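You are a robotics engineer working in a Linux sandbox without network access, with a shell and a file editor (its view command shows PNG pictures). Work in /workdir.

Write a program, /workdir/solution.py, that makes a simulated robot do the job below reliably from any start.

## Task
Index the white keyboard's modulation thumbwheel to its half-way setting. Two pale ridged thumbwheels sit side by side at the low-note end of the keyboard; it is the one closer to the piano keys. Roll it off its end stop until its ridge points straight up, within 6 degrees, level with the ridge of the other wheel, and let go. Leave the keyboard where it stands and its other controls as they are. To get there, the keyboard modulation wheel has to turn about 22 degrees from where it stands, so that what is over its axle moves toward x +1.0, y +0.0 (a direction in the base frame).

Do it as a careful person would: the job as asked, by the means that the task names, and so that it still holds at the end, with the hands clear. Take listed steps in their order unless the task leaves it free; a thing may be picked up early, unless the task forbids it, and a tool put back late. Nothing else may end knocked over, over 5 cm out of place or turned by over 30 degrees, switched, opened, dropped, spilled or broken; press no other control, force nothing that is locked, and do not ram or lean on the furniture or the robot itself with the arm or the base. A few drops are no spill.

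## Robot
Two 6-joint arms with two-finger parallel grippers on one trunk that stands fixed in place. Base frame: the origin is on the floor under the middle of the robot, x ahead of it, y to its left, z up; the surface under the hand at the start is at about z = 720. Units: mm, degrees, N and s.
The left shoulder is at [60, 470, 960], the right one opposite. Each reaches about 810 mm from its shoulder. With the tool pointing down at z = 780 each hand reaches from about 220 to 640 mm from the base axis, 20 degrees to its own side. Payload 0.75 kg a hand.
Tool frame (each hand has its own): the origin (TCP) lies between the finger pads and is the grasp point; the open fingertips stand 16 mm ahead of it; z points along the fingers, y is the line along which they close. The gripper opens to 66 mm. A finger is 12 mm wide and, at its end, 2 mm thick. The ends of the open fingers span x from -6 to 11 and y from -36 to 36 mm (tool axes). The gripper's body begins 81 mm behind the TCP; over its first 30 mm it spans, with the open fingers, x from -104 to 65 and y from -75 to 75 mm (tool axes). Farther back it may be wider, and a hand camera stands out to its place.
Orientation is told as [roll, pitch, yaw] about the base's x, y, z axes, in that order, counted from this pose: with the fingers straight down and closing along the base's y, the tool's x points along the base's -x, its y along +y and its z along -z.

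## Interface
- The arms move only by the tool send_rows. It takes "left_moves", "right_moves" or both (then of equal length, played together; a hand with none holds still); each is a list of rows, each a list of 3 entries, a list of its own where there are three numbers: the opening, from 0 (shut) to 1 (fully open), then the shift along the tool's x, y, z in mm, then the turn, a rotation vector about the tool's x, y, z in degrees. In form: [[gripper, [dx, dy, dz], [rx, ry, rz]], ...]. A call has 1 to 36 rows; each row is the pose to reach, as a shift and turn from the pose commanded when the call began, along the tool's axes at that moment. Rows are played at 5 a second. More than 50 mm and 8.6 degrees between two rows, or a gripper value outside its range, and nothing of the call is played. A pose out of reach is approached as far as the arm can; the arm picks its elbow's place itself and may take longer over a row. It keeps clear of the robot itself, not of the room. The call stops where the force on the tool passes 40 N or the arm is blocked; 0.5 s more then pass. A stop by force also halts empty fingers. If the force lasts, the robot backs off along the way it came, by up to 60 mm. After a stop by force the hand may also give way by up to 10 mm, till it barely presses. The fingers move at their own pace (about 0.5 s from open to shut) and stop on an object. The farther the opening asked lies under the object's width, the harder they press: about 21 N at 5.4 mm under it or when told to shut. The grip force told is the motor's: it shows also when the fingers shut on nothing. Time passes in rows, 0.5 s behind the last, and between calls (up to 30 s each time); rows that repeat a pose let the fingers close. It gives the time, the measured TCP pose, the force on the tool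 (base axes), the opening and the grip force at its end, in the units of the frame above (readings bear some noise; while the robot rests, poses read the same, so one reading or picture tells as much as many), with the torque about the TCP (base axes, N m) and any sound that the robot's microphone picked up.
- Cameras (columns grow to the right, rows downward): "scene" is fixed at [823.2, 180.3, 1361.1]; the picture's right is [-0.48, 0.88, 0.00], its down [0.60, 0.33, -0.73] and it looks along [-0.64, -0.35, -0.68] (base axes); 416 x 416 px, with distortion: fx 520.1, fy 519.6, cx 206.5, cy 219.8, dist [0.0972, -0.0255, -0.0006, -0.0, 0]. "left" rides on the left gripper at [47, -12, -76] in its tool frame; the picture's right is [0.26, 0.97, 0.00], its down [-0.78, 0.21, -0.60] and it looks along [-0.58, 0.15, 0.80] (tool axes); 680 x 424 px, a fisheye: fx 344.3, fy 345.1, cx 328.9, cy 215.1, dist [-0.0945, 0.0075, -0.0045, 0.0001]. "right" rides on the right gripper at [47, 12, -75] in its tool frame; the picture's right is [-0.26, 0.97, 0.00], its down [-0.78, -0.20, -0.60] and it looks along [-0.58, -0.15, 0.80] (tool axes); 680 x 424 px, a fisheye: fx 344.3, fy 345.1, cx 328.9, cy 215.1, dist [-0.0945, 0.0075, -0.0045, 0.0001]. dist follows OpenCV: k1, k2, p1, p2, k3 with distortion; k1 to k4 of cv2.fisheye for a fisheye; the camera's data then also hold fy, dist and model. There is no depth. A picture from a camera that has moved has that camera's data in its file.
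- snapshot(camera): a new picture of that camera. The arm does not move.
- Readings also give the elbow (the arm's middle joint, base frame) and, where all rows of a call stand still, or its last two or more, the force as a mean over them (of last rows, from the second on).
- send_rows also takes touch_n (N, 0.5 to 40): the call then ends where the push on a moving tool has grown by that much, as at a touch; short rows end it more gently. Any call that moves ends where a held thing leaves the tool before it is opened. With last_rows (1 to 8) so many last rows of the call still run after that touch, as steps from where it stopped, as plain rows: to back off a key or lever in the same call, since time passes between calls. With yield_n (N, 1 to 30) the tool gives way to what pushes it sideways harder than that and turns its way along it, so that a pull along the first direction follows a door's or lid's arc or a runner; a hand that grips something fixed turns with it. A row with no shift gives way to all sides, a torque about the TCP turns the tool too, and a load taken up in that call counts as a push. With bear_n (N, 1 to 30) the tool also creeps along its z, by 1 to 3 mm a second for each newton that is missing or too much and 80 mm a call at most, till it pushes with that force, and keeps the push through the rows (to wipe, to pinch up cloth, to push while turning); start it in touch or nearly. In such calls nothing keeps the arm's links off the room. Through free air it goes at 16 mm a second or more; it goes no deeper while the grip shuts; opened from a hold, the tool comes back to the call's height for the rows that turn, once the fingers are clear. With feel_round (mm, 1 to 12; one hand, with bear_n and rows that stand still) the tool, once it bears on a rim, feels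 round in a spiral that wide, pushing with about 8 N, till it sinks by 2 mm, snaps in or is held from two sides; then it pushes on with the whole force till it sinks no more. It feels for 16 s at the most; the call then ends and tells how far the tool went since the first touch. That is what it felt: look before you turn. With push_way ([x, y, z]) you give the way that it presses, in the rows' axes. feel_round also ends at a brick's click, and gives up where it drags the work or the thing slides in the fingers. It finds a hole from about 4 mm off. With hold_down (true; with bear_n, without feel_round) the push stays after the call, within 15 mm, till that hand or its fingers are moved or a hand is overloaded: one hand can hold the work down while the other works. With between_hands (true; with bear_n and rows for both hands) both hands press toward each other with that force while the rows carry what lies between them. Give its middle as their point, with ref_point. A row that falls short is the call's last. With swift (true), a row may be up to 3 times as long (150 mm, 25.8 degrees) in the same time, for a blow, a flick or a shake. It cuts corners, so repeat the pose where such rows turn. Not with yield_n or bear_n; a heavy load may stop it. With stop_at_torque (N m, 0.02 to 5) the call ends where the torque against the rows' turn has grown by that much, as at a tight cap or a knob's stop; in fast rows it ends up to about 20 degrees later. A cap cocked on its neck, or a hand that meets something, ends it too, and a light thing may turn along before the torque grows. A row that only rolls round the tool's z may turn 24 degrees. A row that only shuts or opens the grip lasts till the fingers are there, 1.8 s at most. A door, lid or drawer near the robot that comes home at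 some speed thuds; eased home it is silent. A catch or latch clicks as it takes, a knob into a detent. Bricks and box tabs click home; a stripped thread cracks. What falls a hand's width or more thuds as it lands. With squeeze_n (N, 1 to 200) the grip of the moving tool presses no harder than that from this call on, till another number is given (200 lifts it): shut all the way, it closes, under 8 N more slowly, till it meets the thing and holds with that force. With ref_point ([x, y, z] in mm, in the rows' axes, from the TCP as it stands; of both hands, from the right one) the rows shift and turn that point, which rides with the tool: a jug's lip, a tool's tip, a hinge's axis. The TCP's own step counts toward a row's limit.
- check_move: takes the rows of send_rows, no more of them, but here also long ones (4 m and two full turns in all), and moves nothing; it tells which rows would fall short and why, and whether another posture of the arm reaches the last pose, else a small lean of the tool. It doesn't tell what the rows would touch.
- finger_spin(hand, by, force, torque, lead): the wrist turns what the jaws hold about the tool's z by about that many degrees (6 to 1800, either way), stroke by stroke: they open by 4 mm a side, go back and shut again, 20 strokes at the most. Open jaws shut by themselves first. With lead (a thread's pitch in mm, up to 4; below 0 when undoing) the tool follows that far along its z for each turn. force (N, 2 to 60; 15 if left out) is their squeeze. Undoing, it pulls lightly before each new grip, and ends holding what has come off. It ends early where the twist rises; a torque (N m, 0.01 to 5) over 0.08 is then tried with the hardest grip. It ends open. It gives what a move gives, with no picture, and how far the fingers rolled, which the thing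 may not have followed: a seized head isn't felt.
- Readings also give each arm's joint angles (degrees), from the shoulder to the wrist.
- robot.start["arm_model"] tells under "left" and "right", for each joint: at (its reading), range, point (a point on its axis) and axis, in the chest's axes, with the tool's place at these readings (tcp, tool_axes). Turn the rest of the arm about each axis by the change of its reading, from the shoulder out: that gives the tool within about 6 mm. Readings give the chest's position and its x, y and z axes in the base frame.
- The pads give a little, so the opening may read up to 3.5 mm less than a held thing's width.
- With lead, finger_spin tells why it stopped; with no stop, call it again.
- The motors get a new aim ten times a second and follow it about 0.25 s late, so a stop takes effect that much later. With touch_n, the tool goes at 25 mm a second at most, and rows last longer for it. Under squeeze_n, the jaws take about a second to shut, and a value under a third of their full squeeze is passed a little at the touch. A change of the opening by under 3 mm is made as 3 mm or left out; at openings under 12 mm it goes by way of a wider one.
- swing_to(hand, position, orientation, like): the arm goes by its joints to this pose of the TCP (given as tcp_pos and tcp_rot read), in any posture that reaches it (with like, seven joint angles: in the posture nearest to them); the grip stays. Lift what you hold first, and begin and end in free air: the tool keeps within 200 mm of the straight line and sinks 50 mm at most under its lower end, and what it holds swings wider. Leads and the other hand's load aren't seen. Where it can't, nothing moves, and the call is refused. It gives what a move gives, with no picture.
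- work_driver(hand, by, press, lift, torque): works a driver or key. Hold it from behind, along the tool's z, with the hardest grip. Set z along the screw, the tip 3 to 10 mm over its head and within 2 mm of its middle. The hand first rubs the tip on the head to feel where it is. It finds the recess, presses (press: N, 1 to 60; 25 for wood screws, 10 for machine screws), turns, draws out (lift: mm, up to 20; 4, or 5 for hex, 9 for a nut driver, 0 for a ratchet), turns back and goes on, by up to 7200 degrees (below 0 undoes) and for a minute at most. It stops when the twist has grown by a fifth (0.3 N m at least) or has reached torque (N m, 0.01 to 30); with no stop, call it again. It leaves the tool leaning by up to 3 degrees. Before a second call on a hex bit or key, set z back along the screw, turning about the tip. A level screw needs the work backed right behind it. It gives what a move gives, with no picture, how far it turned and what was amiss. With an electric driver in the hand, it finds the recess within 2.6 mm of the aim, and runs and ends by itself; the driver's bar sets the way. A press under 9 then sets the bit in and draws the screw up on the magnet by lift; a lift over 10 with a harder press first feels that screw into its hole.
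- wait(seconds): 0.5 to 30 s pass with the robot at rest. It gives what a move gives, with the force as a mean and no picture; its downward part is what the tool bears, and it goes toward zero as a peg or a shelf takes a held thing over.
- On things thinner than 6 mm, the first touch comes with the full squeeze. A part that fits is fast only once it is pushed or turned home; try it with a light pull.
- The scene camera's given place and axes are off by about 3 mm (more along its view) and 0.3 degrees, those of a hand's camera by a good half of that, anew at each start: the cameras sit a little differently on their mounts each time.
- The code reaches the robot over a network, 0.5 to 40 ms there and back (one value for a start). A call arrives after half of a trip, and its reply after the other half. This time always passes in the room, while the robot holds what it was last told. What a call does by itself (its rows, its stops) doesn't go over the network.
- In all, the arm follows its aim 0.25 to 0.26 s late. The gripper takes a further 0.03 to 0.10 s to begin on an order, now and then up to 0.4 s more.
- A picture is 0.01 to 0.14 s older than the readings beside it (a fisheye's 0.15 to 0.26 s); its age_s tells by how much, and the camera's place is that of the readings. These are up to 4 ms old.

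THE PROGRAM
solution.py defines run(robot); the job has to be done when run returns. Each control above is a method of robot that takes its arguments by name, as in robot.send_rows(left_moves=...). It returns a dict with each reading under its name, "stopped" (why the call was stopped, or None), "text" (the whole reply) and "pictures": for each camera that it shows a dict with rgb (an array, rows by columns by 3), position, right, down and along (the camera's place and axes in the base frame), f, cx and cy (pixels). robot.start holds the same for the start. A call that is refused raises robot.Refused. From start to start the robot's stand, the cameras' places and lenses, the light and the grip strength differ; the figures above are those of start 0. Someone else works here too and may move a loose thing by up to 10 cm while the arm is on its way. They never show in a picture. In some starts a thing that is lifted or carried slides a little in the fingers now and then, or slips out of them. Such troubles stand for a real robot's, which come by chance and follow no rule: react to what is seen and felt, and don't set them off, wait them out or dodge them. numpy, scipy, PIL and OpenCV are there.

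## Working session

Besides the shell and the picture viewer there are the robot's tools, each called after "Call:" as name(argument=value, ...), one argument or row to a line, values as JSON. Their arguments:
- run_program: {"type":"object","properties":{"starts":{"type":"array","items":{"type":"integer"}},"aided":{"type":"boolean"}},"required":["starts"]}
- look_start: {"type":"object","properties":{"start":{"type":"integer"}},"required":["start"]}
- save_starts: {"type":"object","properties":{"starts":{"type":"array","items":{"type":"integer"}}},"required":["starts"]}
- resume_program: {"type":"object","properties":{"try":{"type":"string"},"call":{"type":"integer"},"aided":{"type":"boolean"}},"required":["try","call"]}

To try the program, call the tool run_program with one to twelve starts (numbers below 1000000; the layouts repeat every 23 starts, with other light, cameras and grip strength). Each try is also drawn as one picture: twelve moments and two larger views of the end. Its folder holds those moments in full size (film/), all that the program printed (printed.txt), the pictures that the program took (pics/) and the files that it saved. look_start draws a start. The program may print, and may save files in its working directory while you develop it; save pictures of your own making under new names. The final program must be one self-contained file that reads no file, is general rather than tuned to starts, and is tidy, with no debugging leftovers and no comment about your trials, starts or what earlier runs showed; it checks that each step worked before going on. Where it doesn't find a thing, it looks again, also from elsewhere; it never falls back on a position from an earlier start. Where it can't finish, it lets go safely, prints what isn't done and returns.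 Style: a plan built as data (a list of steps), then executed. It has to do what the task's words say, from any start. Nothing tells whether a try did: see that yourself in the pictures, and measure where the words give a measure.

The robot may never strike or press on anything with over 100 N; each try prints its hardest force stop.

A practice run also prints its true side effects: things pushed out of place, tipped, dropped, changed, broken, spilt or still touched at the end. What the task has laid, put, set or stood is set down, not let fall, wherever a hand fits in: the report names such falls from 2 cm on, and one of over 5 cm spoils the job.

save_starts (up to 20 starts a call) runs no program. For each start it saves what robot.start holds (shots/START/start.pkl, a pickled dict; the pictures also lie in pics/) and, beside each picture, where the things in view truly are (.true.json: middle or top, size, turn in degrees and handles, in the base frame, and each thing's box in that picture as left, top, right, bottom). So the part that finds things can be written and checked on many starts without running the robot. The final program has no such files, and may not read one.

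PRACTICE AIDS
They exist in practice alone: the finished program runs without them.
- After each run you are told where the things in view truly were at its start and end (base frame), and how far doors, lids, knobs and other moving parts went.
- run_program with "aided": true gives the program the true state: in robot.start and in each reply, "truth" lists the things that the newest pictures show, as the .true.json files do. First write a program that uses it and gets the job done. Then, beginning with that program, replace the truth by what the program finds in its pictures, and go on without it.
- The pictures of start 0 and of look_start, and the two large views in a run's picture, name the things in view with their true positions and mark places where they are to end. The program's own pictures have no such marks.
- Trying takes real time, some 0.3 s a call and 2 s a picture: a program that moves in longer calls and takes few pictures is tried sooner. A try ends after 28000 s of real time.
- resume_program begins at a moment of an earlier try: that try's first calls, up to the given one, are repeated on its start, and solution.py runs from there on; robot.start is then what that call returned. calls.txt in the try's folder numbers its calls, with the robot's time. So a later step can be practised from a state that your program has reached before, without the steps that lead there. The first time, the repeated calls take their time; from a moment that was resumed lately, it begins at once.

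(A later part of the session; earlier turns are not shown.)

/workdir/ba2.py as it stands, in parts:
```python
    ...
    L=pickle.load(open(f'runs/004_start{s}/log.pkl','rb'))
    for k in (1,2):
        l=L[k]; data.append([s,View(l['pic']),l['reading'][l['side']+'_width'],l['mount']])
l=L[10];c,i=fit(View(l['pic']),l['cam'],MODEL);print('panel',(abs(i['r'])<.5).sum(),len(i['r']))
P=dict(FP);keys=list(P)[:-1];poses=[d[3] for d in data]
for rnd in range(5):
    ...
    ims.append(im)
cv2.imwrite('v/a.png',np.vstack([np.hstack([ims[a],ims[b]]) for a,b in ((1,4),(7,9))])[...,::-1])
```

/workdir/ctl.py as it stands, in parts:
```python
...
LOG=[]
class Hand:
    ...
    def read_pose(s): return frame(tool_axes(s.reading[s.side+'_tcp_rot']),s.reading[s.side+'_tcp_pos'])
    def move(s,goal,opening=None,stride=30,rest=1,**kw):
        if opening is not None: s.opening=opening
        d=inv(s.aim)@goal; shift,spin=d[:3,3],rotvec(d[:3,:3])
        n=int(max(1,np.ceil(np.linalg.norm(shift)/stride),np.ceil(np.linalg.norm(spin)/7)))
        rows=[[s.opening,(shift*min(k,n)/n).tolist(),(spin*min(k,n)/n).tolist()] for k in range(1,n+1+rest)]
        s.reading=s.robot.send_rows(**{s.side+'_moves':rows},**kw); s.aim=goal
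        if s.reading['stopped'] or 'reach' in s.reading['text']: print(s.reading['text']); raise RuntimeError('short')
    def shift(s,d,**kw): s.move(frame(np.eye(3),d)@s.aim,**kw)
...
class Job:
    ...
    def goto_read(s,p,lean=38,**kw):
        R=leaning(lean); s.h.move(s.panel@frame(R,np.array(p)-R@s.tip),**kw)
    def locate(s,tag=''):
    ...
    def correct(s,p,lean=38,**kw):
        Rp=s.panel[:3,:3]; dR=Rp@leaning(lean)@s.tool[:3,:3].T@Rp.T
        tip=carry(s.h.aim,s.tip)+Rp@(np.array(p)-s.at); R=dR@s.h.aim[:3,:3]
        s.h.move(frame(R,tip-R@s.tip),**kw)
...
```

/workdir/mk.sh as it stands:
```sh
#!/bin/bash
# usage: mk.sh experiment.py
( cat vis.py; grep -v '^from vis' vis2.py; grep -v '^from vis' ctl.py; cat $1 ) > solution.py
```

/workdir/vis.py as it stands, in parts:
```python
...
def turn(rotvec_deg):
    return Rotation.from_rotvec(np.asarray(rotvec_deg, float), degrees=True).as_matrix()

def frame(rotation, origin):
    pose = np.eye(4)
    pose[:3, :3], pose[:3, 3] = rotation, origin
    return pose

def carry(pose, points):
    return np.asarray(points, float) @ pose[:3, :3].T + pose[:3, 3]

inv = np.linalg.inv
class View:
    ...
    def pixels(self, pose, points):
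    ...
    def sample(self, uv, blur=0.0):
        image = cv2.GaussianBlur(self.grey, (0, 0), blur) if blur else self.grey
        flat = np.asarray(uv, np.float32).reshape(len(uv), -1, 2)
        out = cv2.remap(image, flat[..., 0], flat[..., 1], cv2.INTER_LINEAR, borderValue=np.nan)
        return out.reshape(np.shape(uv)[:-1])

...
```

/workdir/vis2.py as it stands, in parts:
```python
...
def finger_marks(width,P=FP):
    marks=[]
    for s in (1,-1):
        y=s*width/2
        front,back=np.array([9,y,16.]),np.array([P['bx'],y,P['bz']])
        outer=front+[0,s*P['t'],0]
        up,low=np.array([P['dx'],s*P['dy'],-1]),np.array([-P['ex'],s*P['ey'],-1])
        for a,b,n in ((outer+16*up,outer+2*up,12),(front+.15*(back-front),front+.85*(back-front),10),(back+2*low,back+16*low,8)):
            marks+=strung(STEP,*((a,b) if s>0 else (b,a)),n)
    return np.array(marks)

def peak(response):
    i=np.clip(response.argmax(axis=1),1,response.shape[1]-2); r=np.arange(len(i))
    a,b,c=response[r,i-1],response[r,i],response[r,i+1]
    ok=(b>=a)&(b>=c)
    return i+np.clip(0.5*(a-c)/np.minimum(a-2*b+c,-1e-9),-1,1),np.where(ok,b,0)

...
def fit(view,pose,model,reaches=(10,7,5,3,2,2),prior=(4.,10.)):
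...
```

View /workdir/v/a.png

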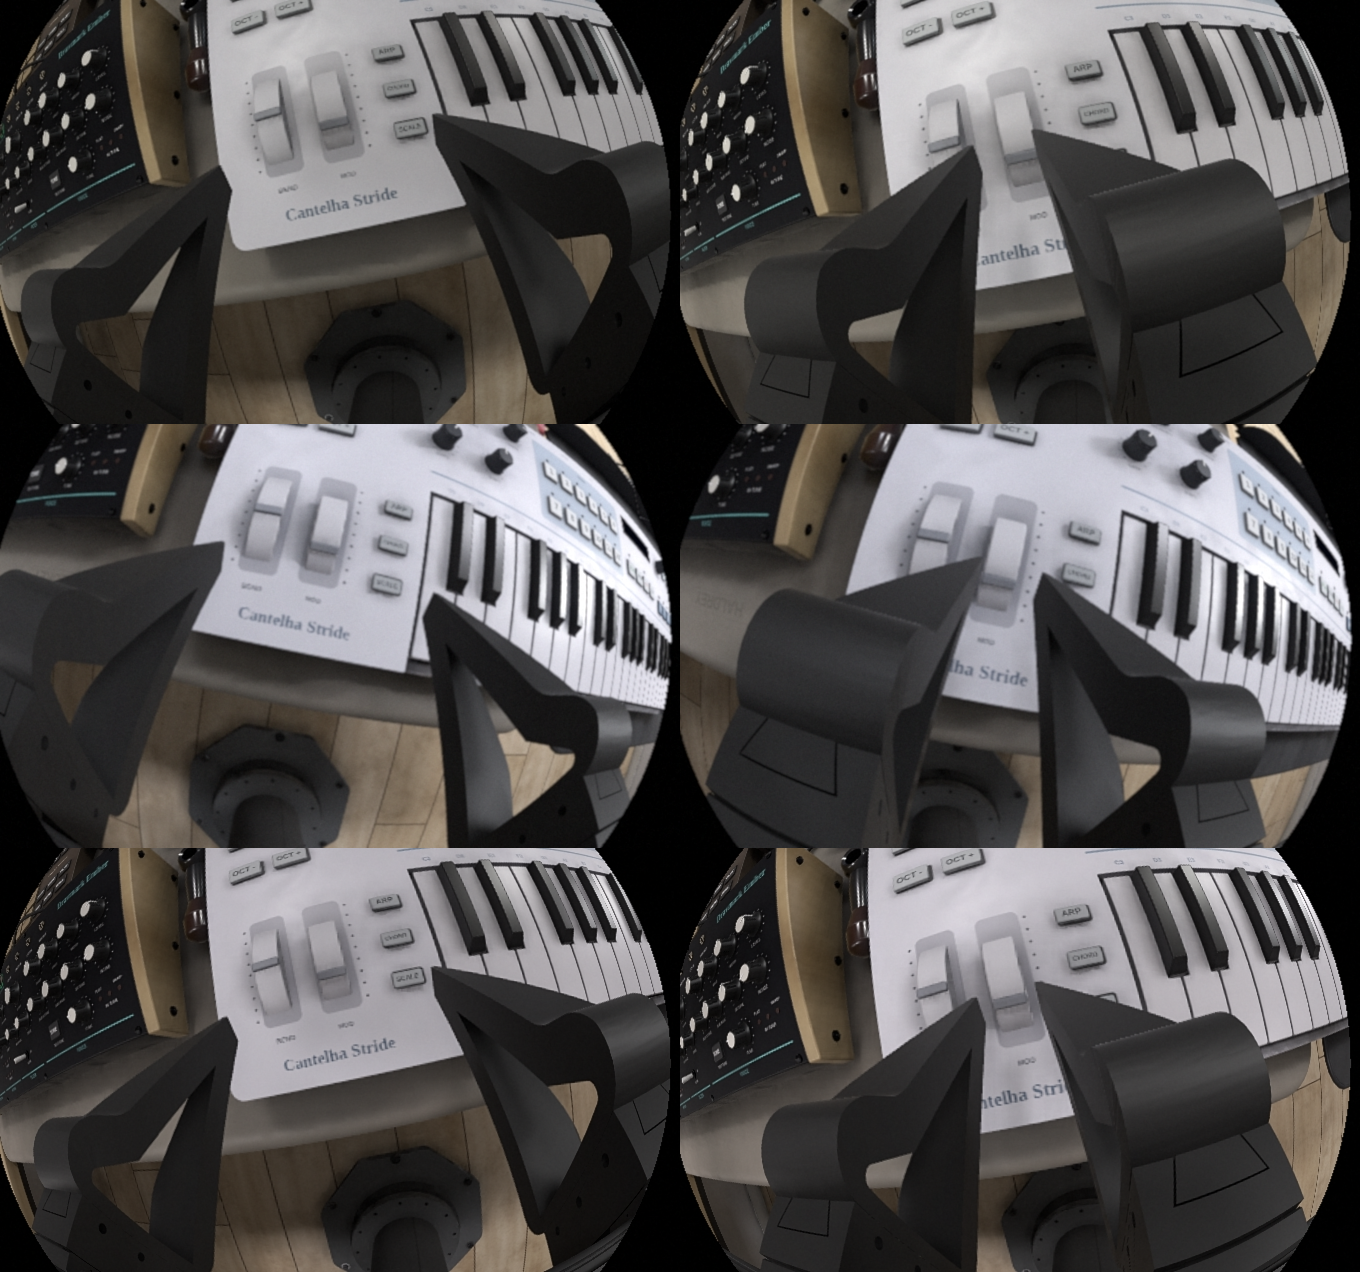

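```bash
cd /workdir && sed -i "s/^FP=.*/FP=dict(bx=-1.2,bz=16.,t=.1,dx=.25,dy=.26,ex=.175,ey=0.)/" vis2.py && sed -i "s/(back+2\*low,back+16\*low,8)/(back+2*low,back+11*low,7)/" vis2.py && sed -e "s/keys=list(P)\[:-1\]/keys=['bx','bz','dx','dy','ex']/" -e "s/for k in (1,2):/for k in (2,):/" -e "s/((1,4),(7,9))/((1,4),(7,8))/" ba2.py > ba3.py && python3 ba3.py
cat > an9.py <<'E'
from ctl import *
rows=[]
for s in (0,1,2):
    L=pickle.load(open(f'runs/004_start{s}/log.pkl','rb'))
    row=[]
    for k in (1,2,3,7,13):
        l=L[k]; v=View(l['pic'])
        a=np.radians(np.arange(45,-45,-.25)); y=np.arange(40,-12,-.2)
        A,Y=np.meshgrid(a,y,indexing='ij')
        P=np.stack([32*np.sin(A),Y,32*np.cos(A)-22],-1)
        g=np.nan_to_num(v.sample(v.pixels(l['cam'],P)))
        row.append(np.clip(g*255/np.percentile(g,98),0,255))
        print(s,k,l['cam'][:3,3])
    rows.append(np.hstack(row))
cv2.imwrite('v/b.png',np.vstack(rows))
E
python3 an9.py
```

```text
panel 141 146
{'bx': -1.257, 'bz': 16.05, 'dx': 0.239, 'dy': 0.309, 'ex': 0.179} 0.10507645454728629
{'bx': -1.257, 'bz': 16.049, 'dx': 0.232, 'dy': 0.334, 'ex': 0.179} 0.10492099492582888
{'bx': -1.296, 'bz': 16.014, 'dx': 0.217, 'dy': 0.381, 'ex': 0.176} 0.1049991668544297
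{'bx': -1.298, 'bz': 16.011, 'dx': 0.217, 'dy': 0.379, 'ex': 0.177} 0.1027541647656815
{'bx': -1.301, 'bz': 16.012, 'dx': 0.217, 'dy': 0.377, 'ex': 0.176} 0.1034250388508299
[0.04 0.07 0.01 0.02 0.01]
003_start5 66.0 tip in told tool frame [ 9.37  0.56 17.58] [ 0.26 -0.03 -0.26] 39 36
003_start5 66.0 tip in told tool frame [ 9.7   0.44 17.6 ] [ 0.22  0.05 -0.23] 51 49
003_start5 49.9 tip in told tool frame [ 9.9   0.89 17.18] [ 0.27 -0.06 -0.35] 56 50
003_start4 65.9 tip in told tool frame [11.85 -1.5  13.28] [-0.16 -0.    0.06] 42 41
003_start4 65.9 tip in told tool frame [11.86 -1.73 13.32] [-0.12  0.03  0.06] 47 46
003_start4 49.9 tip in told tool frame [11.54 -1.35 13.34] [-0.13 -0.    0.12] 57 54
0 66.1 tip in told tool frame [10.07 -0.77 16.49] [ 0.18  0.02 -0.15] 48 46
1 65.9 tip in told tool frame [ 7.44 -1.25 16.48] [-0.19 -0.    0.23] 56 54
2 65.9 tip in told tool frame [ 5.86 -0.39 19.22] [ 0.24 -0.01 -0.29] 48 47
0 1 [-63.64  -9.56 166.67]
0 2 [-56.55 -11.58 150.13]
0 3 [-55.37 -11.02 150.04]
0 7 [-44.42  -9.97 137.11]
0 13 [-37.26  -9.87 132.09]
1 1 [-65.07  11.75 165.91]
1 2 [-57.16  13.01 151.41]
1 3 [-56.25  12.49 151.  ]
1 7 [-45.32  11.76 139.2 ]
1 13 [-38.58  12.28 133.65]
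2 1 [-65.74  -7.9  167.31]
2 2 [-57.04 -12.22 149.95]
2 3 [-55.75 -11.4  149.64]
2 7 [-44.91 -13.56 138.19]
2 13 [-39.68 -13.62 130.45][ WARN:0@0.342] global loadsave.cpp:1063 imwrite_ Unsupported depth image for selected encoder is fallbacked to CV_8U.
```

View /workdir/v/b.png

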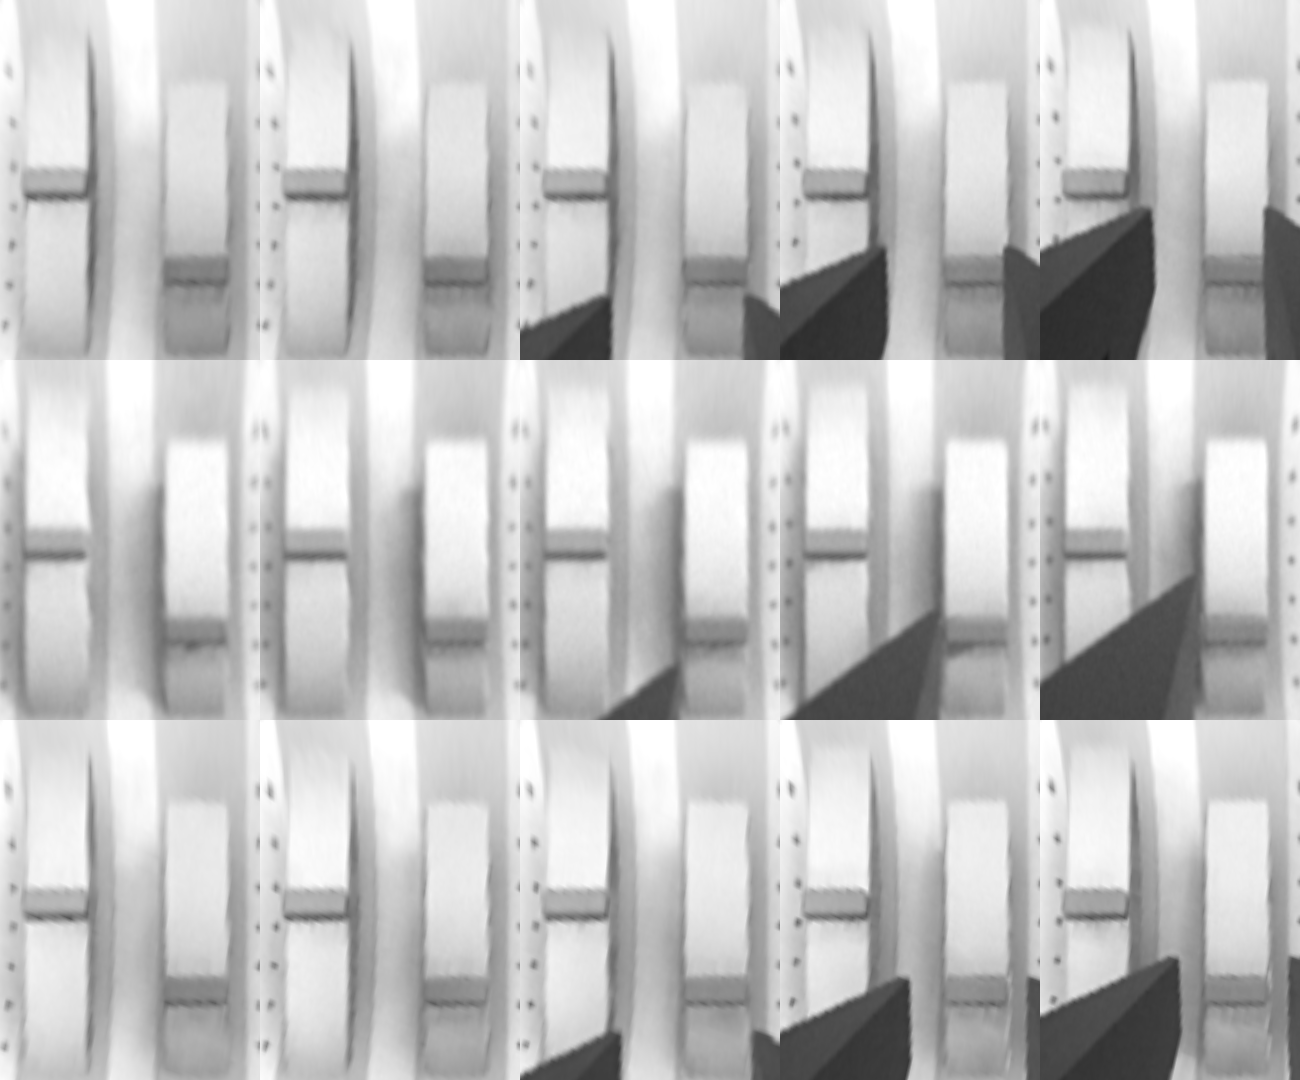

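```bash
cd /workdir && sed -i "s/^FP=.*/FP=dict(bx=-1.3,bz=16.,t=.1,dx=.217,dy=.377,ex=.176,ey=0.)/" vis2.py && cat >> vis2.py <<'E'

def ridge_angle(view,camera,y0,y1):
    angles=np.arange(-36,40,0.25)
    a,y=np.meshgrid(np.radians(angles),np.arange(y0,y1+.01,.5))
    shade=view.sample(view.pixels(camera,np.stack([32*np.sin(a),y,32*np.cos(a)-22],-1)),0.5)
    shade=np.nan_to_num(shade)
    white=np.percentile(shade,95)
    def at(k): return np.roll(shade,-k,axis=1)
    clear=np.min([at(k) for k in (-14,-10,-6,0,6,10)],axis=0)>0.45*white
    step=np.where(clear,(at(4)-at(-4))/(at(4)+1e-6),0)
    resp=step.sum(0)/np.maximum(clear.sum(0),4)
    resp[:16]=resp[-16:]=0
    (i,),(s,)=peak(resp[None])
    return angles[0]+i/4-2.6,s
E
python3 - <<'E'
from ctl import *
for s in (0,1,2):
    L=pickle.load(open(f'runs/004_start{s}/log.pkl','rb'))
    print(np.array([[*ridge_angle(View(l['pic']),l['cam'],-4.5,5.5),*ridge_angle(View(l['pic']),l['cam'],23.5,33.5)] for l in L[::2]]).T)
import pickle
s=pickle.load(open('shots/0/start.pkl','rb'));print(s.keys());print(s['arm_model']['right']); print(s['chest position'],s['chest axes'])
E
```

```text
[[-21.65 -21.78 -21.62 -21.62 -21.43 -21.41 -21.11 -21.22 -20.95 -20.93 -20.82 -20.74 -20.68 -20.71 -20.88 -20.74 -20.76]
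 [  0.18   0.21   0.19   0.21   0.2    0.21   0.2    0.19   0.19   0.19   0.2    0.17   0.21   0.2    0.21   0.21   0.18]
 [ -5.23  -5.49  -5.49  -5.57  -5.71  -5.56  -5.64  -5.54   0.32   1.97  15.81 -34.55 -38.35 -38.35  16.4   13.03  19.68]
 [  0.24   0.32   0.31   0.34   0.33   0.34   0.32   0.32   0.27   0.04   0.01   0.01   0.     0.     0.     0.     0.  ]]
[[-22.09 -22.13 -22.04 -21.74 -21.83 -21.37 -21.37 -21.31 -21.33 -21.16 -20.98 -21.01 -21.05 -21.09 -20.96 -21.09 -20.99]
 [  0.19   0.19   0.19   0.19   0.17   0.2    0.19   0.19   0.19   0.17   0.17   0.18   0.18   0.18   0.16   0.17   0.17]
 [ -4.77  -5.25  -5.28  -5.37  -5.38  -5.45  -5.43  -5.36  -5.45  -5.38  -5.32   0.2    0.9    0.7    0.18   0.26   0.47]
 [  0.17   0.29   0.29   0.31   0.3    0.32   0.3    0.29   0.28   0.27   0.25   0.23   0.2    0.17   0.23   0.23   0.24]]
[[-21.6  -21.67 -21.6  -21.58 -21.36 -21.5  -21.33 -21.28 -21.01 -20.96 -20.97 -20.9  -20.91 -20.84 -20.85 -20.83 -20.8 ]
 [  0.2    0.22   0.24   0.24   0.22   0.22   0.25   0.24   0.25   0.25   0.19   0.24   0.24   0.27   0.23   0.23   0.22]
 [ -5.28  -5.56  -5.56  -5.57  -5.61  -5.61  -5.74  -5.69   0.31   0.33   0.35   7.89  14.63  15.14   4.55   1.39   6.11]
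 [  0.22   0.32   0.3    0.31   0.31   0.32   0.33   0.3    0.28   0.28   0.26   0.01   0.01   0.01   0.02   0.12   0.01]]
dict_keys(['stopped', 'text', 'time', 'left_tcp_pos', 'left_tcp_rot', 'left_force', 'left_moment', 'left_width', 'left_gripper_force', 'left_joint angles', 'left_elbow', 'right_tcp_pos', 'right_tcp_rot', 'right_force', 'right_moment', 'right_width', 'right_gripper_force', 'right_joint angles', 'right_elbow', 'chest position', 'chest axes', 'pictures', 'arm_model'])
{'at': [27.57, 8.55, 0.0, 88.73, 0.14, 83.37, 27.75], 'range': [[-175.0, 175.0], [-104.0, 70.0], [0.0, 0.0], [2.0, 178.0], [-175.0, 175.0], [-105.0, 126.0], [-175.0, 175.0]], 'point': [[60.0, -470.0, -48.1], [60.0, -470.0, 0.0], [60.0, -470.0, 0.0], [151.7, -422.1, 287.8], [327.6, -330.3, 262.5], [415.5, -284.4, 249.8], [414.4, -284.7, 145.1]], 'axis': [[0.0, 0.0, 1.0], [-0.4628, 0.8865, 0.0], [0.0, 0.0, 0.0], [-0.4628, 0.8865, 0.0], [0.8793, 0.4591, -0.1267], [-0.4625, 0.8866, 0.0024], [-0.0112, -0.0031, -0.9999]], 'slides': [False, False, False, False, False, False, False], 'tcp': [413.4, -285.0, 50.1], 'tool_axes': [[-0.9999, 0.0043, 0.0104], [0.0042, 1.0, -0.0032], [-0.0104, -0.0031, -0.9999]]}
[0.0, -0.0, 959.9] [[1.0, -0.0002, 0.0], [0.0002, 1.0, 0.0], [0.0, 0.0, 1.0]]
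```

```bash
cd /workdir && python3 - <<'E'
s=open('vis2.py').read()
i=s.index('def ridge_angle')
s=s[:i]+'''def ridge_angle(view,camera,y0,y1):
    angles=np.arange(-36,40,0.25)
    a,y=np.meshgrid(np.radians(angles),np.arange(y0,y1+.01,.5))
    shade=view.sample(view.pixels(camera,np.stack([32*np.sin(a),y,32*np.cos(a)-22],-1)),0.5)
    shade=np.nan_to_num(shade)+1
    def at(*ks): return np.array([np.roll(shade,-k,axis=1) for k in ks])
    clear=at(-17,-13,-8,-4,0,4,8,12).min(0)>0.45*np.percentile(shade,95)
    def mean(r): return (r*clear).sum(0)/np.maximum(clear.sum(0),4)
    band=mean(1-at(-4,-8,-13,-17).max(0)/at(4,8,12).min(0))
    band[:18]=band[-18:]=0
    edge=mean(1-at(-3)[0]/at(3)[0])*(abs(angles-angles[band.argmax()])<1.6)
    (i,),_=peak(edge[None])
    return angles[0]+i/4-2.7,band.max()
'''
open('vis2.py','w').write(s)
E
python3 - <<'E'
from ctl import *
for s in (0,1,2):
    L=pickle.load(open(f'runs/004_start{s}/log.pkl','rb'))
    print(np.array([[*ridge_angle(View(l['pic']),l['cam'],-4.5,5.5),*ridge_angle(View(l['pic']),l['cam'],23.5,33.5)] for l in L[::2]]).T)
E
cat >> ctl.py <<'E'
    def calibrate(s):
        h=s.h; w=h.reading[h.side+'_width']
        pose,i=fit(s.view,h.mount,finger_marks(w),(12,8,5,3,2,2),(.3,3))
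        good=abs(i['r'])<.5
        E=h.mount@inv(pose)
        print('fingers',(good&(i['idx']<29)).sum(),(good&(i['idx']>=29)).sum(),'A',carry(E,[9,0,16]))
        s.tip=carry(E,[-1.3,-9,16]); s.at=carry(s.tool,s.tip)
    def lift(s,deg,**kw):
        h=s.h; m=s.robot.start['arm_model'][h.side]
        R=turn(np.array(m['axis'][0])*(h.reading[h.side+'_joint angles'][0]-m['at'][0]))
        p=np.array(m['point'][1])+h.reading['chest position']
        T=turn(-deg*(R@m['axis'][1]))
        h.move(frame(T,p-T@p)@h.aim,**kw)
    def row(s,tag):
        s.locate(tag); h=s.h
        a,c=ridge_angle(s.view,s.cam,-4.5,5.5)
        print(tag,'tip',s.at,'r %.1f a %.1f'%(np.hypot(s.at[0],s.at[2]+22),np.degrees(np.arctan2(s.at[0],s.at[2]+22))),'lag',carry(h.read_pose(),s.tip)-carry(h.aim,s.tip),'F',h.reading[h.side+'_force'],'n',(abs(s.info['r'])<.5).sum(),'ridge %.1f %.2f'%(a,c),[t['now'] for t in h.truth])
E
cat > e2.py <<'E'
def run(robot):
    j=Job(robot);h=j.h
    try:
        j.goto_read([-55,-5,95]); j.locate('high')
        j.correct([-45,-6,65]); j.locate('mid')
        j.correct([-36,-7,46]); j.row('cal'); j.calibrate()
        h.move(h.aim,opening=18/66,rest=4); j.row('cal2')
        for goal in ([-28,1,29],[-20,1,21],[-14,1,15.5],[-10,1,12]):
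            h.shift(np.array(goal)-j.at); j.row('d')
        for k in range(10):
            h.shift([max(0,min(1,-6-j.at[0])),0.3*(1-j.at[1]),-1.2]); j.row('press')
        for k in range(14):
            h.shift([1.5,0.3*(1-j.at[1]),0]); j.row('f')
            if h.truth and h.truth[0]['now']>-1.5: break
        for k in range(6):
            j.lift(0.9); j.row('u')
        j.lift(3); j.row('u')
    finally:
        pickle.dump(LOG,open('log.pkl','wb'))
E
./mk.sh e2.py
```

```text
[[-21.74 -21.83 -21.67 -21.64 -21.51 -21.49 -21.27 -21.34 -21.11 -21.09 -20.98 -20.88 -20.86 -20.88 -21.   -20.93 -20.91]
 [  0.18   0.21   0.19   0.2    0.2    0.21   0.19   0.19   0.19   0.19   0.19   0.17   0.19   0.19   0.2    0.2    0.18]
 [  0.22   0.21   0.15   0.15   0.17   0.16   0.12   0.2    0.18   6.1   15.62 -36.83 -37.43 -37.59 -38.45 -38.45 -38.45]
 [  0.16   0.22   0.22   0.23   0.24   0.24   0.26   0.24   0.27   0.02   0.     0.     0.     0.     0.     0.     0.  ]]
[[-22.21 -22.2  -22.11 -21.74 -21.81 -21.44 -21.43 -21.37 -21.43 -21.22 -21.11 -21.11 -21.17 -21.2  -21.1  -21.17 -21.07]
 [  0.19   0.19   0.19   0.19   0.17   0.2    0.19   0.19   0.18   0.17   0.17   0.18   0.18   0.18   0.16   0.17   0.17]
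 [ -0.04   0.12   0.15   0.11   0.06   0.12   0.06   0.07   0.11   0.09   0.09   0.09   0.62   0.84   0.35   0.23   0.59]
 [  0.16   0.19   0.2    0.21   0.22   0.22   0.23   0.22   0.23   0.23   0.23   0.24   0.13   0.1    0.23   0.23   0.17]]
[[-21.73 -21.75 -21.67 -21.63 -21.47 -21.57 -21.45 -21.42 -21.19 -21.11 -21.09 -21.07 -21.08 -21.01 -21.   -21.   -20.97]
 [  0.2    0.22   0.24   0.24   0.22   0.22   0.25   0.23   0.24   0.24   0.19   0.23   0.23   0.25   0.22   0.22   0.2 ]
 [  0.22   0.22   0.15   0.21   0.22   0.18   0.17   0.16   0.17   0.2    0.34   9.78  14.09  13.97   4.88   1.77   5.37]
 [  0.19   0.24   0.24   0.25   0.25   0.26   0.27   0.27   0.27   0.27   0.24   0.01   0.     0.01   0.02   0.04   0.01]]
```

Call:
run_program(
  starts=[0],
  aided=true,
)

```text
start 0: the program ran to its end; ended at 44 s after 65 calls; force stops 0; side effects: none; picture: runs/005_start0/film.png
truly, at the start (base frame, mm): keyboard modulation wheel middle [499.0, -60.0, 759.0], turned to -22.0 degrees (shut -22.0, open 22.0); middle d key middle [497.0, -285.0, 750.0], turned to -0.0 degrees (shut 0.0, open 4.0); middle c key middle [498.0, -263.0, 750.0], turned to -0.0 degrees (shut 0.0, open 4.0); middle e key middle [498.0, -307.0, 750.0], turned to -0.0 degrees (shut 0.0, open 4.0); low b key middle [497.0, -246.0, 750.0], turned to -0.0 degrees (shut 0.0, open 4.0); middle f key middle [497.0, -324.0, 750.0], turned to -0.0 degrees (shut 0.0, open 4.0); middle c sharp key middle [521.0, -274.0, 755.0], turned to -0.0 degrees (shut 0.0, open 4.0); middle d sharp key middle [521.0, -296.0, 755.0], turned to -0.0 degrees (shut 0.0, open 4.0); low a key middle [496.0, -224.0, 750.0], turned to -0.0 degrees (shut 0.0, open 4.0); middle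 g key middle [496.0, -346.0, 750.0], turned to -0.0 degrees (shut 0.0, open 4.0); low a sharp key middle [521.0, -236.0, 755.0], turned to -0.0 degrees (shut 0.0, open 4.0); middle f sharp key middle [521.0, -334.0, 755.0], turned to -0.0 degrees (shut 0.0, open 4.0); low g key middle [496.0, -203.0, 750.0], turned to -0.0 degrees (shut 0.0, open 4.0); middle a key middle [496.0, -367.0, 750.0], turned to -0.0 degrees (shut 0.0, open 4.0); low g sharp key middle [521.0, -214.0, 755.0], turned to -0.0 degrees (shut 0.0, open 4.0); middle g sharp key middle [521.0, -356.0, 755.0], turned to -0.0 degrees (shut 0.0, open 4.0)
truly, at the end (base frame, mm): keyboard modulation wheel middle [508.0, -60.0, 760.0], turned to 0.4 degrees (shut -22.0, open 22.0); keyboard bend wheel middle [508.0, -32.0, 760.0], turned to 0.0 degrees (shut -22.0, open 22.0); keyboard chord button middle [508.0, -92.0, 760.0], slid to -0.0 (shut 0.0, open 2.0); keyboard arpeggio button middle [528.0, -92.0, 760.0], slid to -0.0 (shut 0.0, open 2.0); keyboard scale button middle [488.0, -92.0, 760.0], slid to -0.0 (shut 0.0, open 2.0); keyboard octave up button middle [572.0, -52.0, 760.0], slid to -0.0 (shut 0.0, open 2.0); keyboard octave down button middle [572.0, -26.0, 760.0], slid to -0.0 (shut 0.0, open 2.0); low c key middle [498.0, -120.0, 750.0], turned to -0.0 degrees (shut 0.0, open 4.0); low c sharp key middle [521.0, -131.0, 755.0], turned to -0.0 degrees (shut 0.0, open 4.0); keyboard tie button middle [600.0, -52.0, 760.0], slid to -0.0 (shut 0.0, open 2.0); keyboard gate knob middle [588.0, -115.0, 766.0], turned to 170.0 degrees (shut 0.0, open 280.0); keyboard hold button middle [600.0, -26.0, 760.0], slid to -0.0 (shut 0.0, open 2.0); low d key middle [497.0, -142.0, 750.0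], turned to -0.0 degrees (shut 0.0, open 4.0); low d sharp key middle [521.0, -154.0, 755.0], turned to -0.0 degrees (shut 0.0, open 4.0); keyboard shift knob middle [588.0, -153.0, 766.0], turned to 140.0 degrees (shut 0.0, open 280.0); keyboard pitch knob middle [630.0, -96.0, 766.0], turned to 140.0 degrees (shut 0.0, open 280.0)
truly, parts that move: keyboard modulation wheel turns from -22 (shut) to 22 (open) degrees: -22 at the start, -22 to 0.4 on the way, 0.4 at the end; middle d key turns from 0 (shut) to 4 (open) degrees: -0 at the start, -0 to -0 on the way, -0 at the end; middle c key turns from 0 (shut) to 4 (open) degrees: -0 at the start, -0 to -0 on the way, -0 at the end; middle e key turns from 0 (shut) to 4 (open) degrees: -0 at the start, -0 to -0 on the way, -0 at the end; low b key turns from 0 (shut) to 4 (open) degrees: -0 at the start, -0 to -0 on the way, -0 at the end; middle f key turns from 0 (shut) to 4 (open) degrees: -0 at the start, -0 to -0 on the way, -0 at the end; middle c sharp key turns from 0 (shut) to 4 (open) degrees: -0 at the start, -0 to -0 on the way, -0 at the end; middle d sharp key turns from 0 (shut) to 4 (open) degrees: -0 at the start, -0 to -0 on the way, -0 at the end
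 tip [-6.84  1.34  9.17] r 31.9 a -12.4 lag [-0.41 -1.64  2.01] F [-9.0, -11.6, 5.6] n 127 ridge -8.2 0.08 [-21.9]
press tip [-5.65  1.74  9.42] r 31.9 a -10.2 lag [-0.07 -1.32  3.51] F [-10.8, -12.8, 6.0] n 130 ridge -8.8 0.09 [-20.3]
press tip [-5.12  1.84  9.47] r 31.9 a -9.2 lag [ 0.56 -0.99  4.64] F [-10.7, -11.7, 8.4] n 132 ridge -10.1 0.09 [-19.2]
press tip [-4.29  1.87  9.62] r 31.9 a -7.7 lag [ 1.35 -0.61  6.06] F [-8.3, -7.8, 7.3] n 139 ridge -16.9 0.10 [-17.8]
press tip [-3.73  1.86  9.65] r 31.9 a -6.7 lag [ 1.97 -0.42  7.19] F [-9.9, -11.5, 9.0] n 136 ridge -3.5 0.09 [-16.7]
press tip [-2.5   1.9   9.79] r 31.9 a -4.5 lag [ 3.21 -0.05  8.64] F [-7.5, -8.5, 8.8] n 141 ridge -1.4 0.10 [-14.4]
press tip [-2.06  1.94  9.79] r 31.9 a -3.7 lag [3.63 0.22 9.85] F [-8.9, -9.3, 10.1] n 139 ridge 0.3 0.09 [-13.6]
press tip [-1.34  1.95  9.86] r 31.9 a -2.4 lag [ 4.58  0.51 11.  ] F [-6.9, -7.3, 9.9] n 136 ridge -3.5 0.09 [-12.2]
press tip [-0.3  1.9  9.9] r 31.9 a -0.5 lag [ 5.61  0.63 12.35] F [-5.5, -5.8, 10.4] n 138 ridge -0.7 0.10 [-10.3]
f tip [0.34 1.85 9.88] r 31.9 a 0.6 lag [ 4.59  1.02 12.25] F [-9.1, -10.4, 11.9] n 139 ridge -8.6 0.12 [-9.0]
f tip [1.1  1.76 9.88] r 31.9 a 2.0 lag [ 3.71  1.21 12.1 ] F [-8.3, -7.6, 9.6] n 139 ridge -6.9 0.17 [-7.7]
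f tip [3.74 1.44 9.68] r 31.9 a 6.7 lag [ 4.93  0.81 12.2 ] F [-9.1, -9.8, 10.4] n 141 ridge -3.6 0.21 [-3.9]
f tip [4.76 1.7  9.59] r 32.0 a 8.6 lag [ 4.41  1.46 12.  ] F [-9.8, -11.1, 9.1] n 137 ridge -3.5 0.23 [-3.9]
f tip [6.49 0.77 9.32] r 32.0 a 11.7 lag [ 5.14  0.13 11.78] F [-9.9, -10.6, 9.0] n 136 ridge -2.3 0.25 [-1.8]
f tip [7.98 0.21 8.97] r 32.0 a 14.4 lag [ 4.73  0.09 11.3 ] F [-9.0, -11.0, 9.3] n 136 ridge 0.7 0.21 [0.3]
u tip [8.06 0.75 9.02] r 32.0 a 14.6 lag [ 2.67 -1.81  1.94] F [-2.7, -3.3, 3.2] n 137 ridge 0.8 0.21 [0.4]
u tip [8.05 1.1  9.06] r 32.1 a 14.5 lag [ 0.79 -3.47 -7.56] F [2.7, 5.1, -1.6] n 137 ridge 0.8 0.25 [0.4]
u tip [7.93 1.43 9.1 ] r 32.1 a 14.3 lag [ -1.28  -5.44 -17.02] F [2.0, 0.7, -5.4] n 138 ridge 0.8 0.21 [0.4]
u tip [ 8.78  2.2  12.7 ] r 35.8 a 14.2 lag [ -2.27  -6.99 -22.95] F [2.7, 2.1, -8.4] n 126 ridge 0.8 0.24 [0.4]
u tip [11.04  5.81 24.21] r 47.5 a 13.4 lag [ -1.54  -5.16 -20.97] F [11.3, 14.9, -7.9] n 110 ridge 0.7 0.28 [0.4]
u tip [12.51  6.88 32.25] r 55.7 a 13.0 lag [ -1.66  -5.98 -22.69] F [2.3, 0.2, -8.8] n 92 ridge 0.6 0.33 [0.4]
u tip [17.72 14.66 66.82] r 90.6 a 11.3 lag [ -0.9   -3.51 -21.26] F [5.6, 7.0, -6.3] n 104 ridge 1.0 0.19 [0.4]
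```

```bash
cd /workdir && cut -c1-170 runs/005_start0/printed.txt | head -12; cat > an10.py <<'E'
from ctl import *
import sys
L=pickle.load(open(sys.argv[1]+'/log.pkl','rb'))
ks=[int(k) for k in sys.argv[2].split(',')]
top=[];bot=[]
for k in ks:
    l=L[k]; v=View(l['pic'])
    a=np.radians(np.arange(45,-45,-.25)); y=np.arange(40,-22,-.2)
    A,Y=np.meshgrid(a,y,indexing='ij')
    P=np.stack([32*np.sin(A),Y,32*np.cos(A)-22],-1)
    g=np.nan_to_num(v.sample(v.pixels(l['cam'],P)))
    bot.append(cv2.cvtColor(np.clip(g*255/np.percentile(g,98),0,255).astype(np.uint8),cv2.COLOR_GRAY2RGB))
    top.append(cv2.resize(l['pic']['rgb'][60:240,250:405],None,fx=2,fy=2,interpolation=cv2.INTER_CUBIC))
cv2.imwrite('v/a.png',np.vstack([np.hstack(top),np.hstack(bot)])[...,::-1])
E
python3 an10.py runs/005_start0 7,12,17,19,23
```

```text
cal tip [-35.08  -7.45  44.53] r 75.2 a -27.8 lag [-0.83 -3.72  2.18] F [-9.7, -12.7, 5.0] n 173 ridge -21.7 0.20 [-22.0]
fingers 23 23 A [ 9.97 -0.9  16.76]
cal2 tip [-33.74   3.76  44.  ] r 74.1 a -27.1 lag [ 0.09 -2.59  2.22] F [-7.0, -7.5, 3.8] n 147 ridge -21.6 0.18 [-22.0]
d tip [-28.6    1.09  29.29] r 58.7 a -29.1 lag [-0.22 -2.26  2.54] F [-10.5, -11.6, 4.7] n 148 ridge -21.7 0.21 [-22.0]
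d tip [-21.62   0.73  20.21] r 47.4 a -27.1 lag [-2.   -2.6   1.83] F [-10.0, -11.3, 6.2] n 139 ridge -21.4 0.22 [-22.0]
d tip [-13.34   1.4   15.82] r 40.1 a -19.4 lag [-1.48 -2.26  2.18] F [-11.4, -12.1, 5.8] n 129 ridge -21.2 0.21 [-22.0]
d tip [-9.42  1.83 11.98] r 35.3 a -15.5 lag [-0.93 -1.76  2.19] F [-11.4, -12.2, 4.8] n 128 ridge -17.8 0.13 [-22.0]
press tip [-8.32  1.87 10.46] r 33.5 a -14.4 lag [-0.93 -1.31  1.89] F [-10.1, -12.3, 5.6] n 126 ridge -15.5 0.10 [-22.0]
press tip [-6.84  1.34  9.17] r 31.9 a -12.4 lag [-0.41 -1.64  2.01] F [-9.0, -11.6, 5.6] n 127 ridge -8.2 0.08 [-21.9]
press tip [-5.65  1.74  9.42] r 31.9 a -10.2 lag [-0.07 -1.32  3.51] F [-10.8, -12.8, 6.0] n 130 ridge -8.8 0.09 [-20.3]
press tip [-5.12  1.84  9.47] r 31.9 a -9.2 lag [ 0.56 -0.99  4.64] F [-10.7, -11.7, 8.4] n 132 ridge -10.1 0.09 [-19.2]
press tip [-4.29  1.87  9.62] r 31.9 a -7.7 lag [ 1.35 -0.61  6.06] F [-8.3, -7.8, 7.3] n 139 ridge -16.9 0.10 [-17.8]
```

View /workdir/v/a.png

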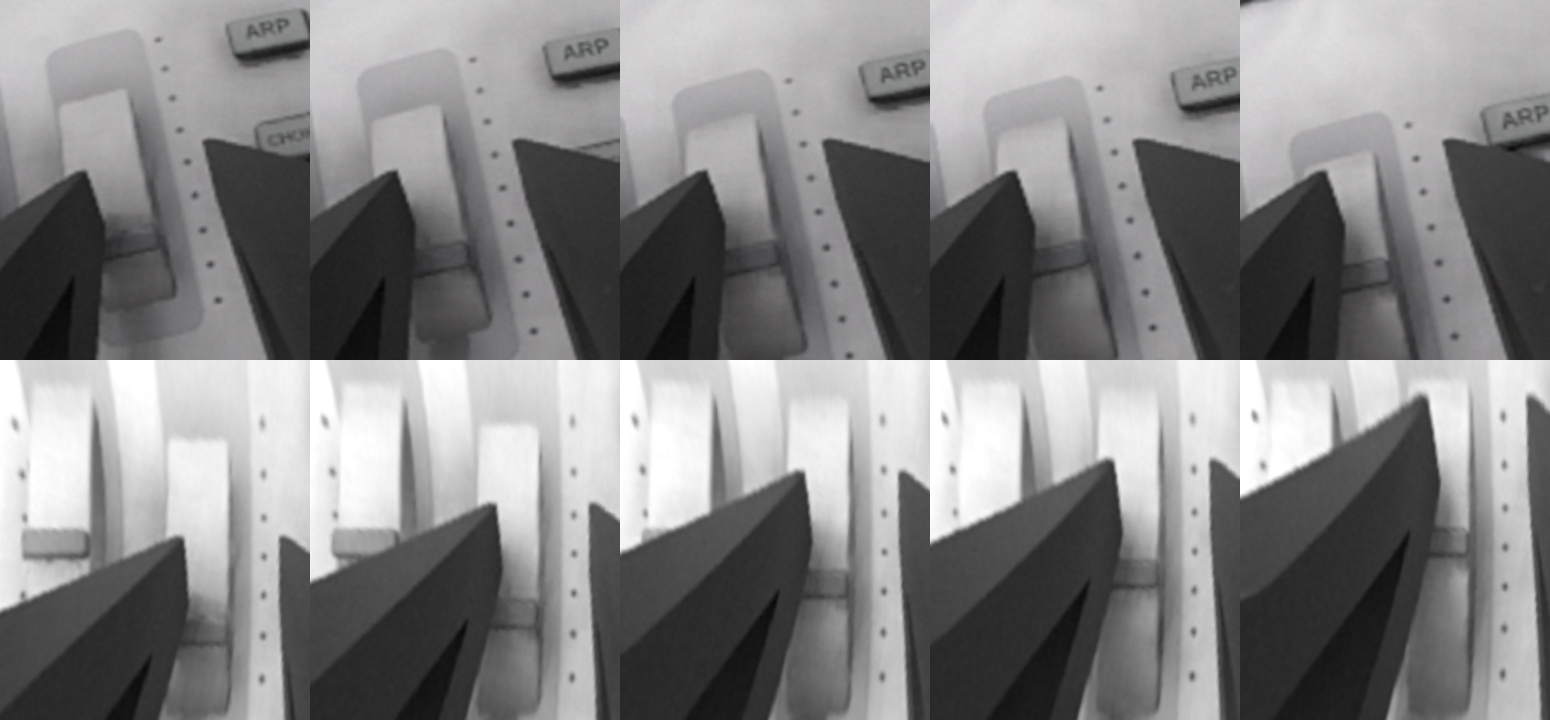

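```bash
cd /workdir && cat > e3.py <<'E'
def run(robot):
    j=Job(robot);h=j.h
    def now(): return h.truth[0]['now']
    try:
        j.goto_read([-55,-5,95]); j.locate('high')
        j.correct([-45,-6,65]); j.locate('mid')
        j.correct([-36,-7,46]); j.row('cal'); j.calibrate()
        h.move(h.aim,opening=18/66,rest=4); j.row('cal2')
        for goal in ([-26,1,29],[-18,1,21],[-12,1,15.5],[-8.5,1,12]):
            h.shift(np.array(goal)-j.at); j.row('d')
        for k in range(40):
            h.shift([0.6 if k<8 else 1.2,0.3*(1-j.at[1]),-1.3 if k<8 else -0.2]); j.row('f')
            if now()>7: break
        for k in range(30):
            h.shift([-1.2,0.4*(1-j.at[1]),0]); j.row('b')
            if now()<1: break
        j.lift(3); j.row('u')
        j.lift(4); j.row('u')
        h.shift(np.array([-45,-6,70])-j.at,opening=1); j.row('check')
    finally:
        pickle.dump(LOG,open('log.pkl','wb'))
        print('.\n'*30)
E
./mk.sh e3.py
```

```text
(no output)
```

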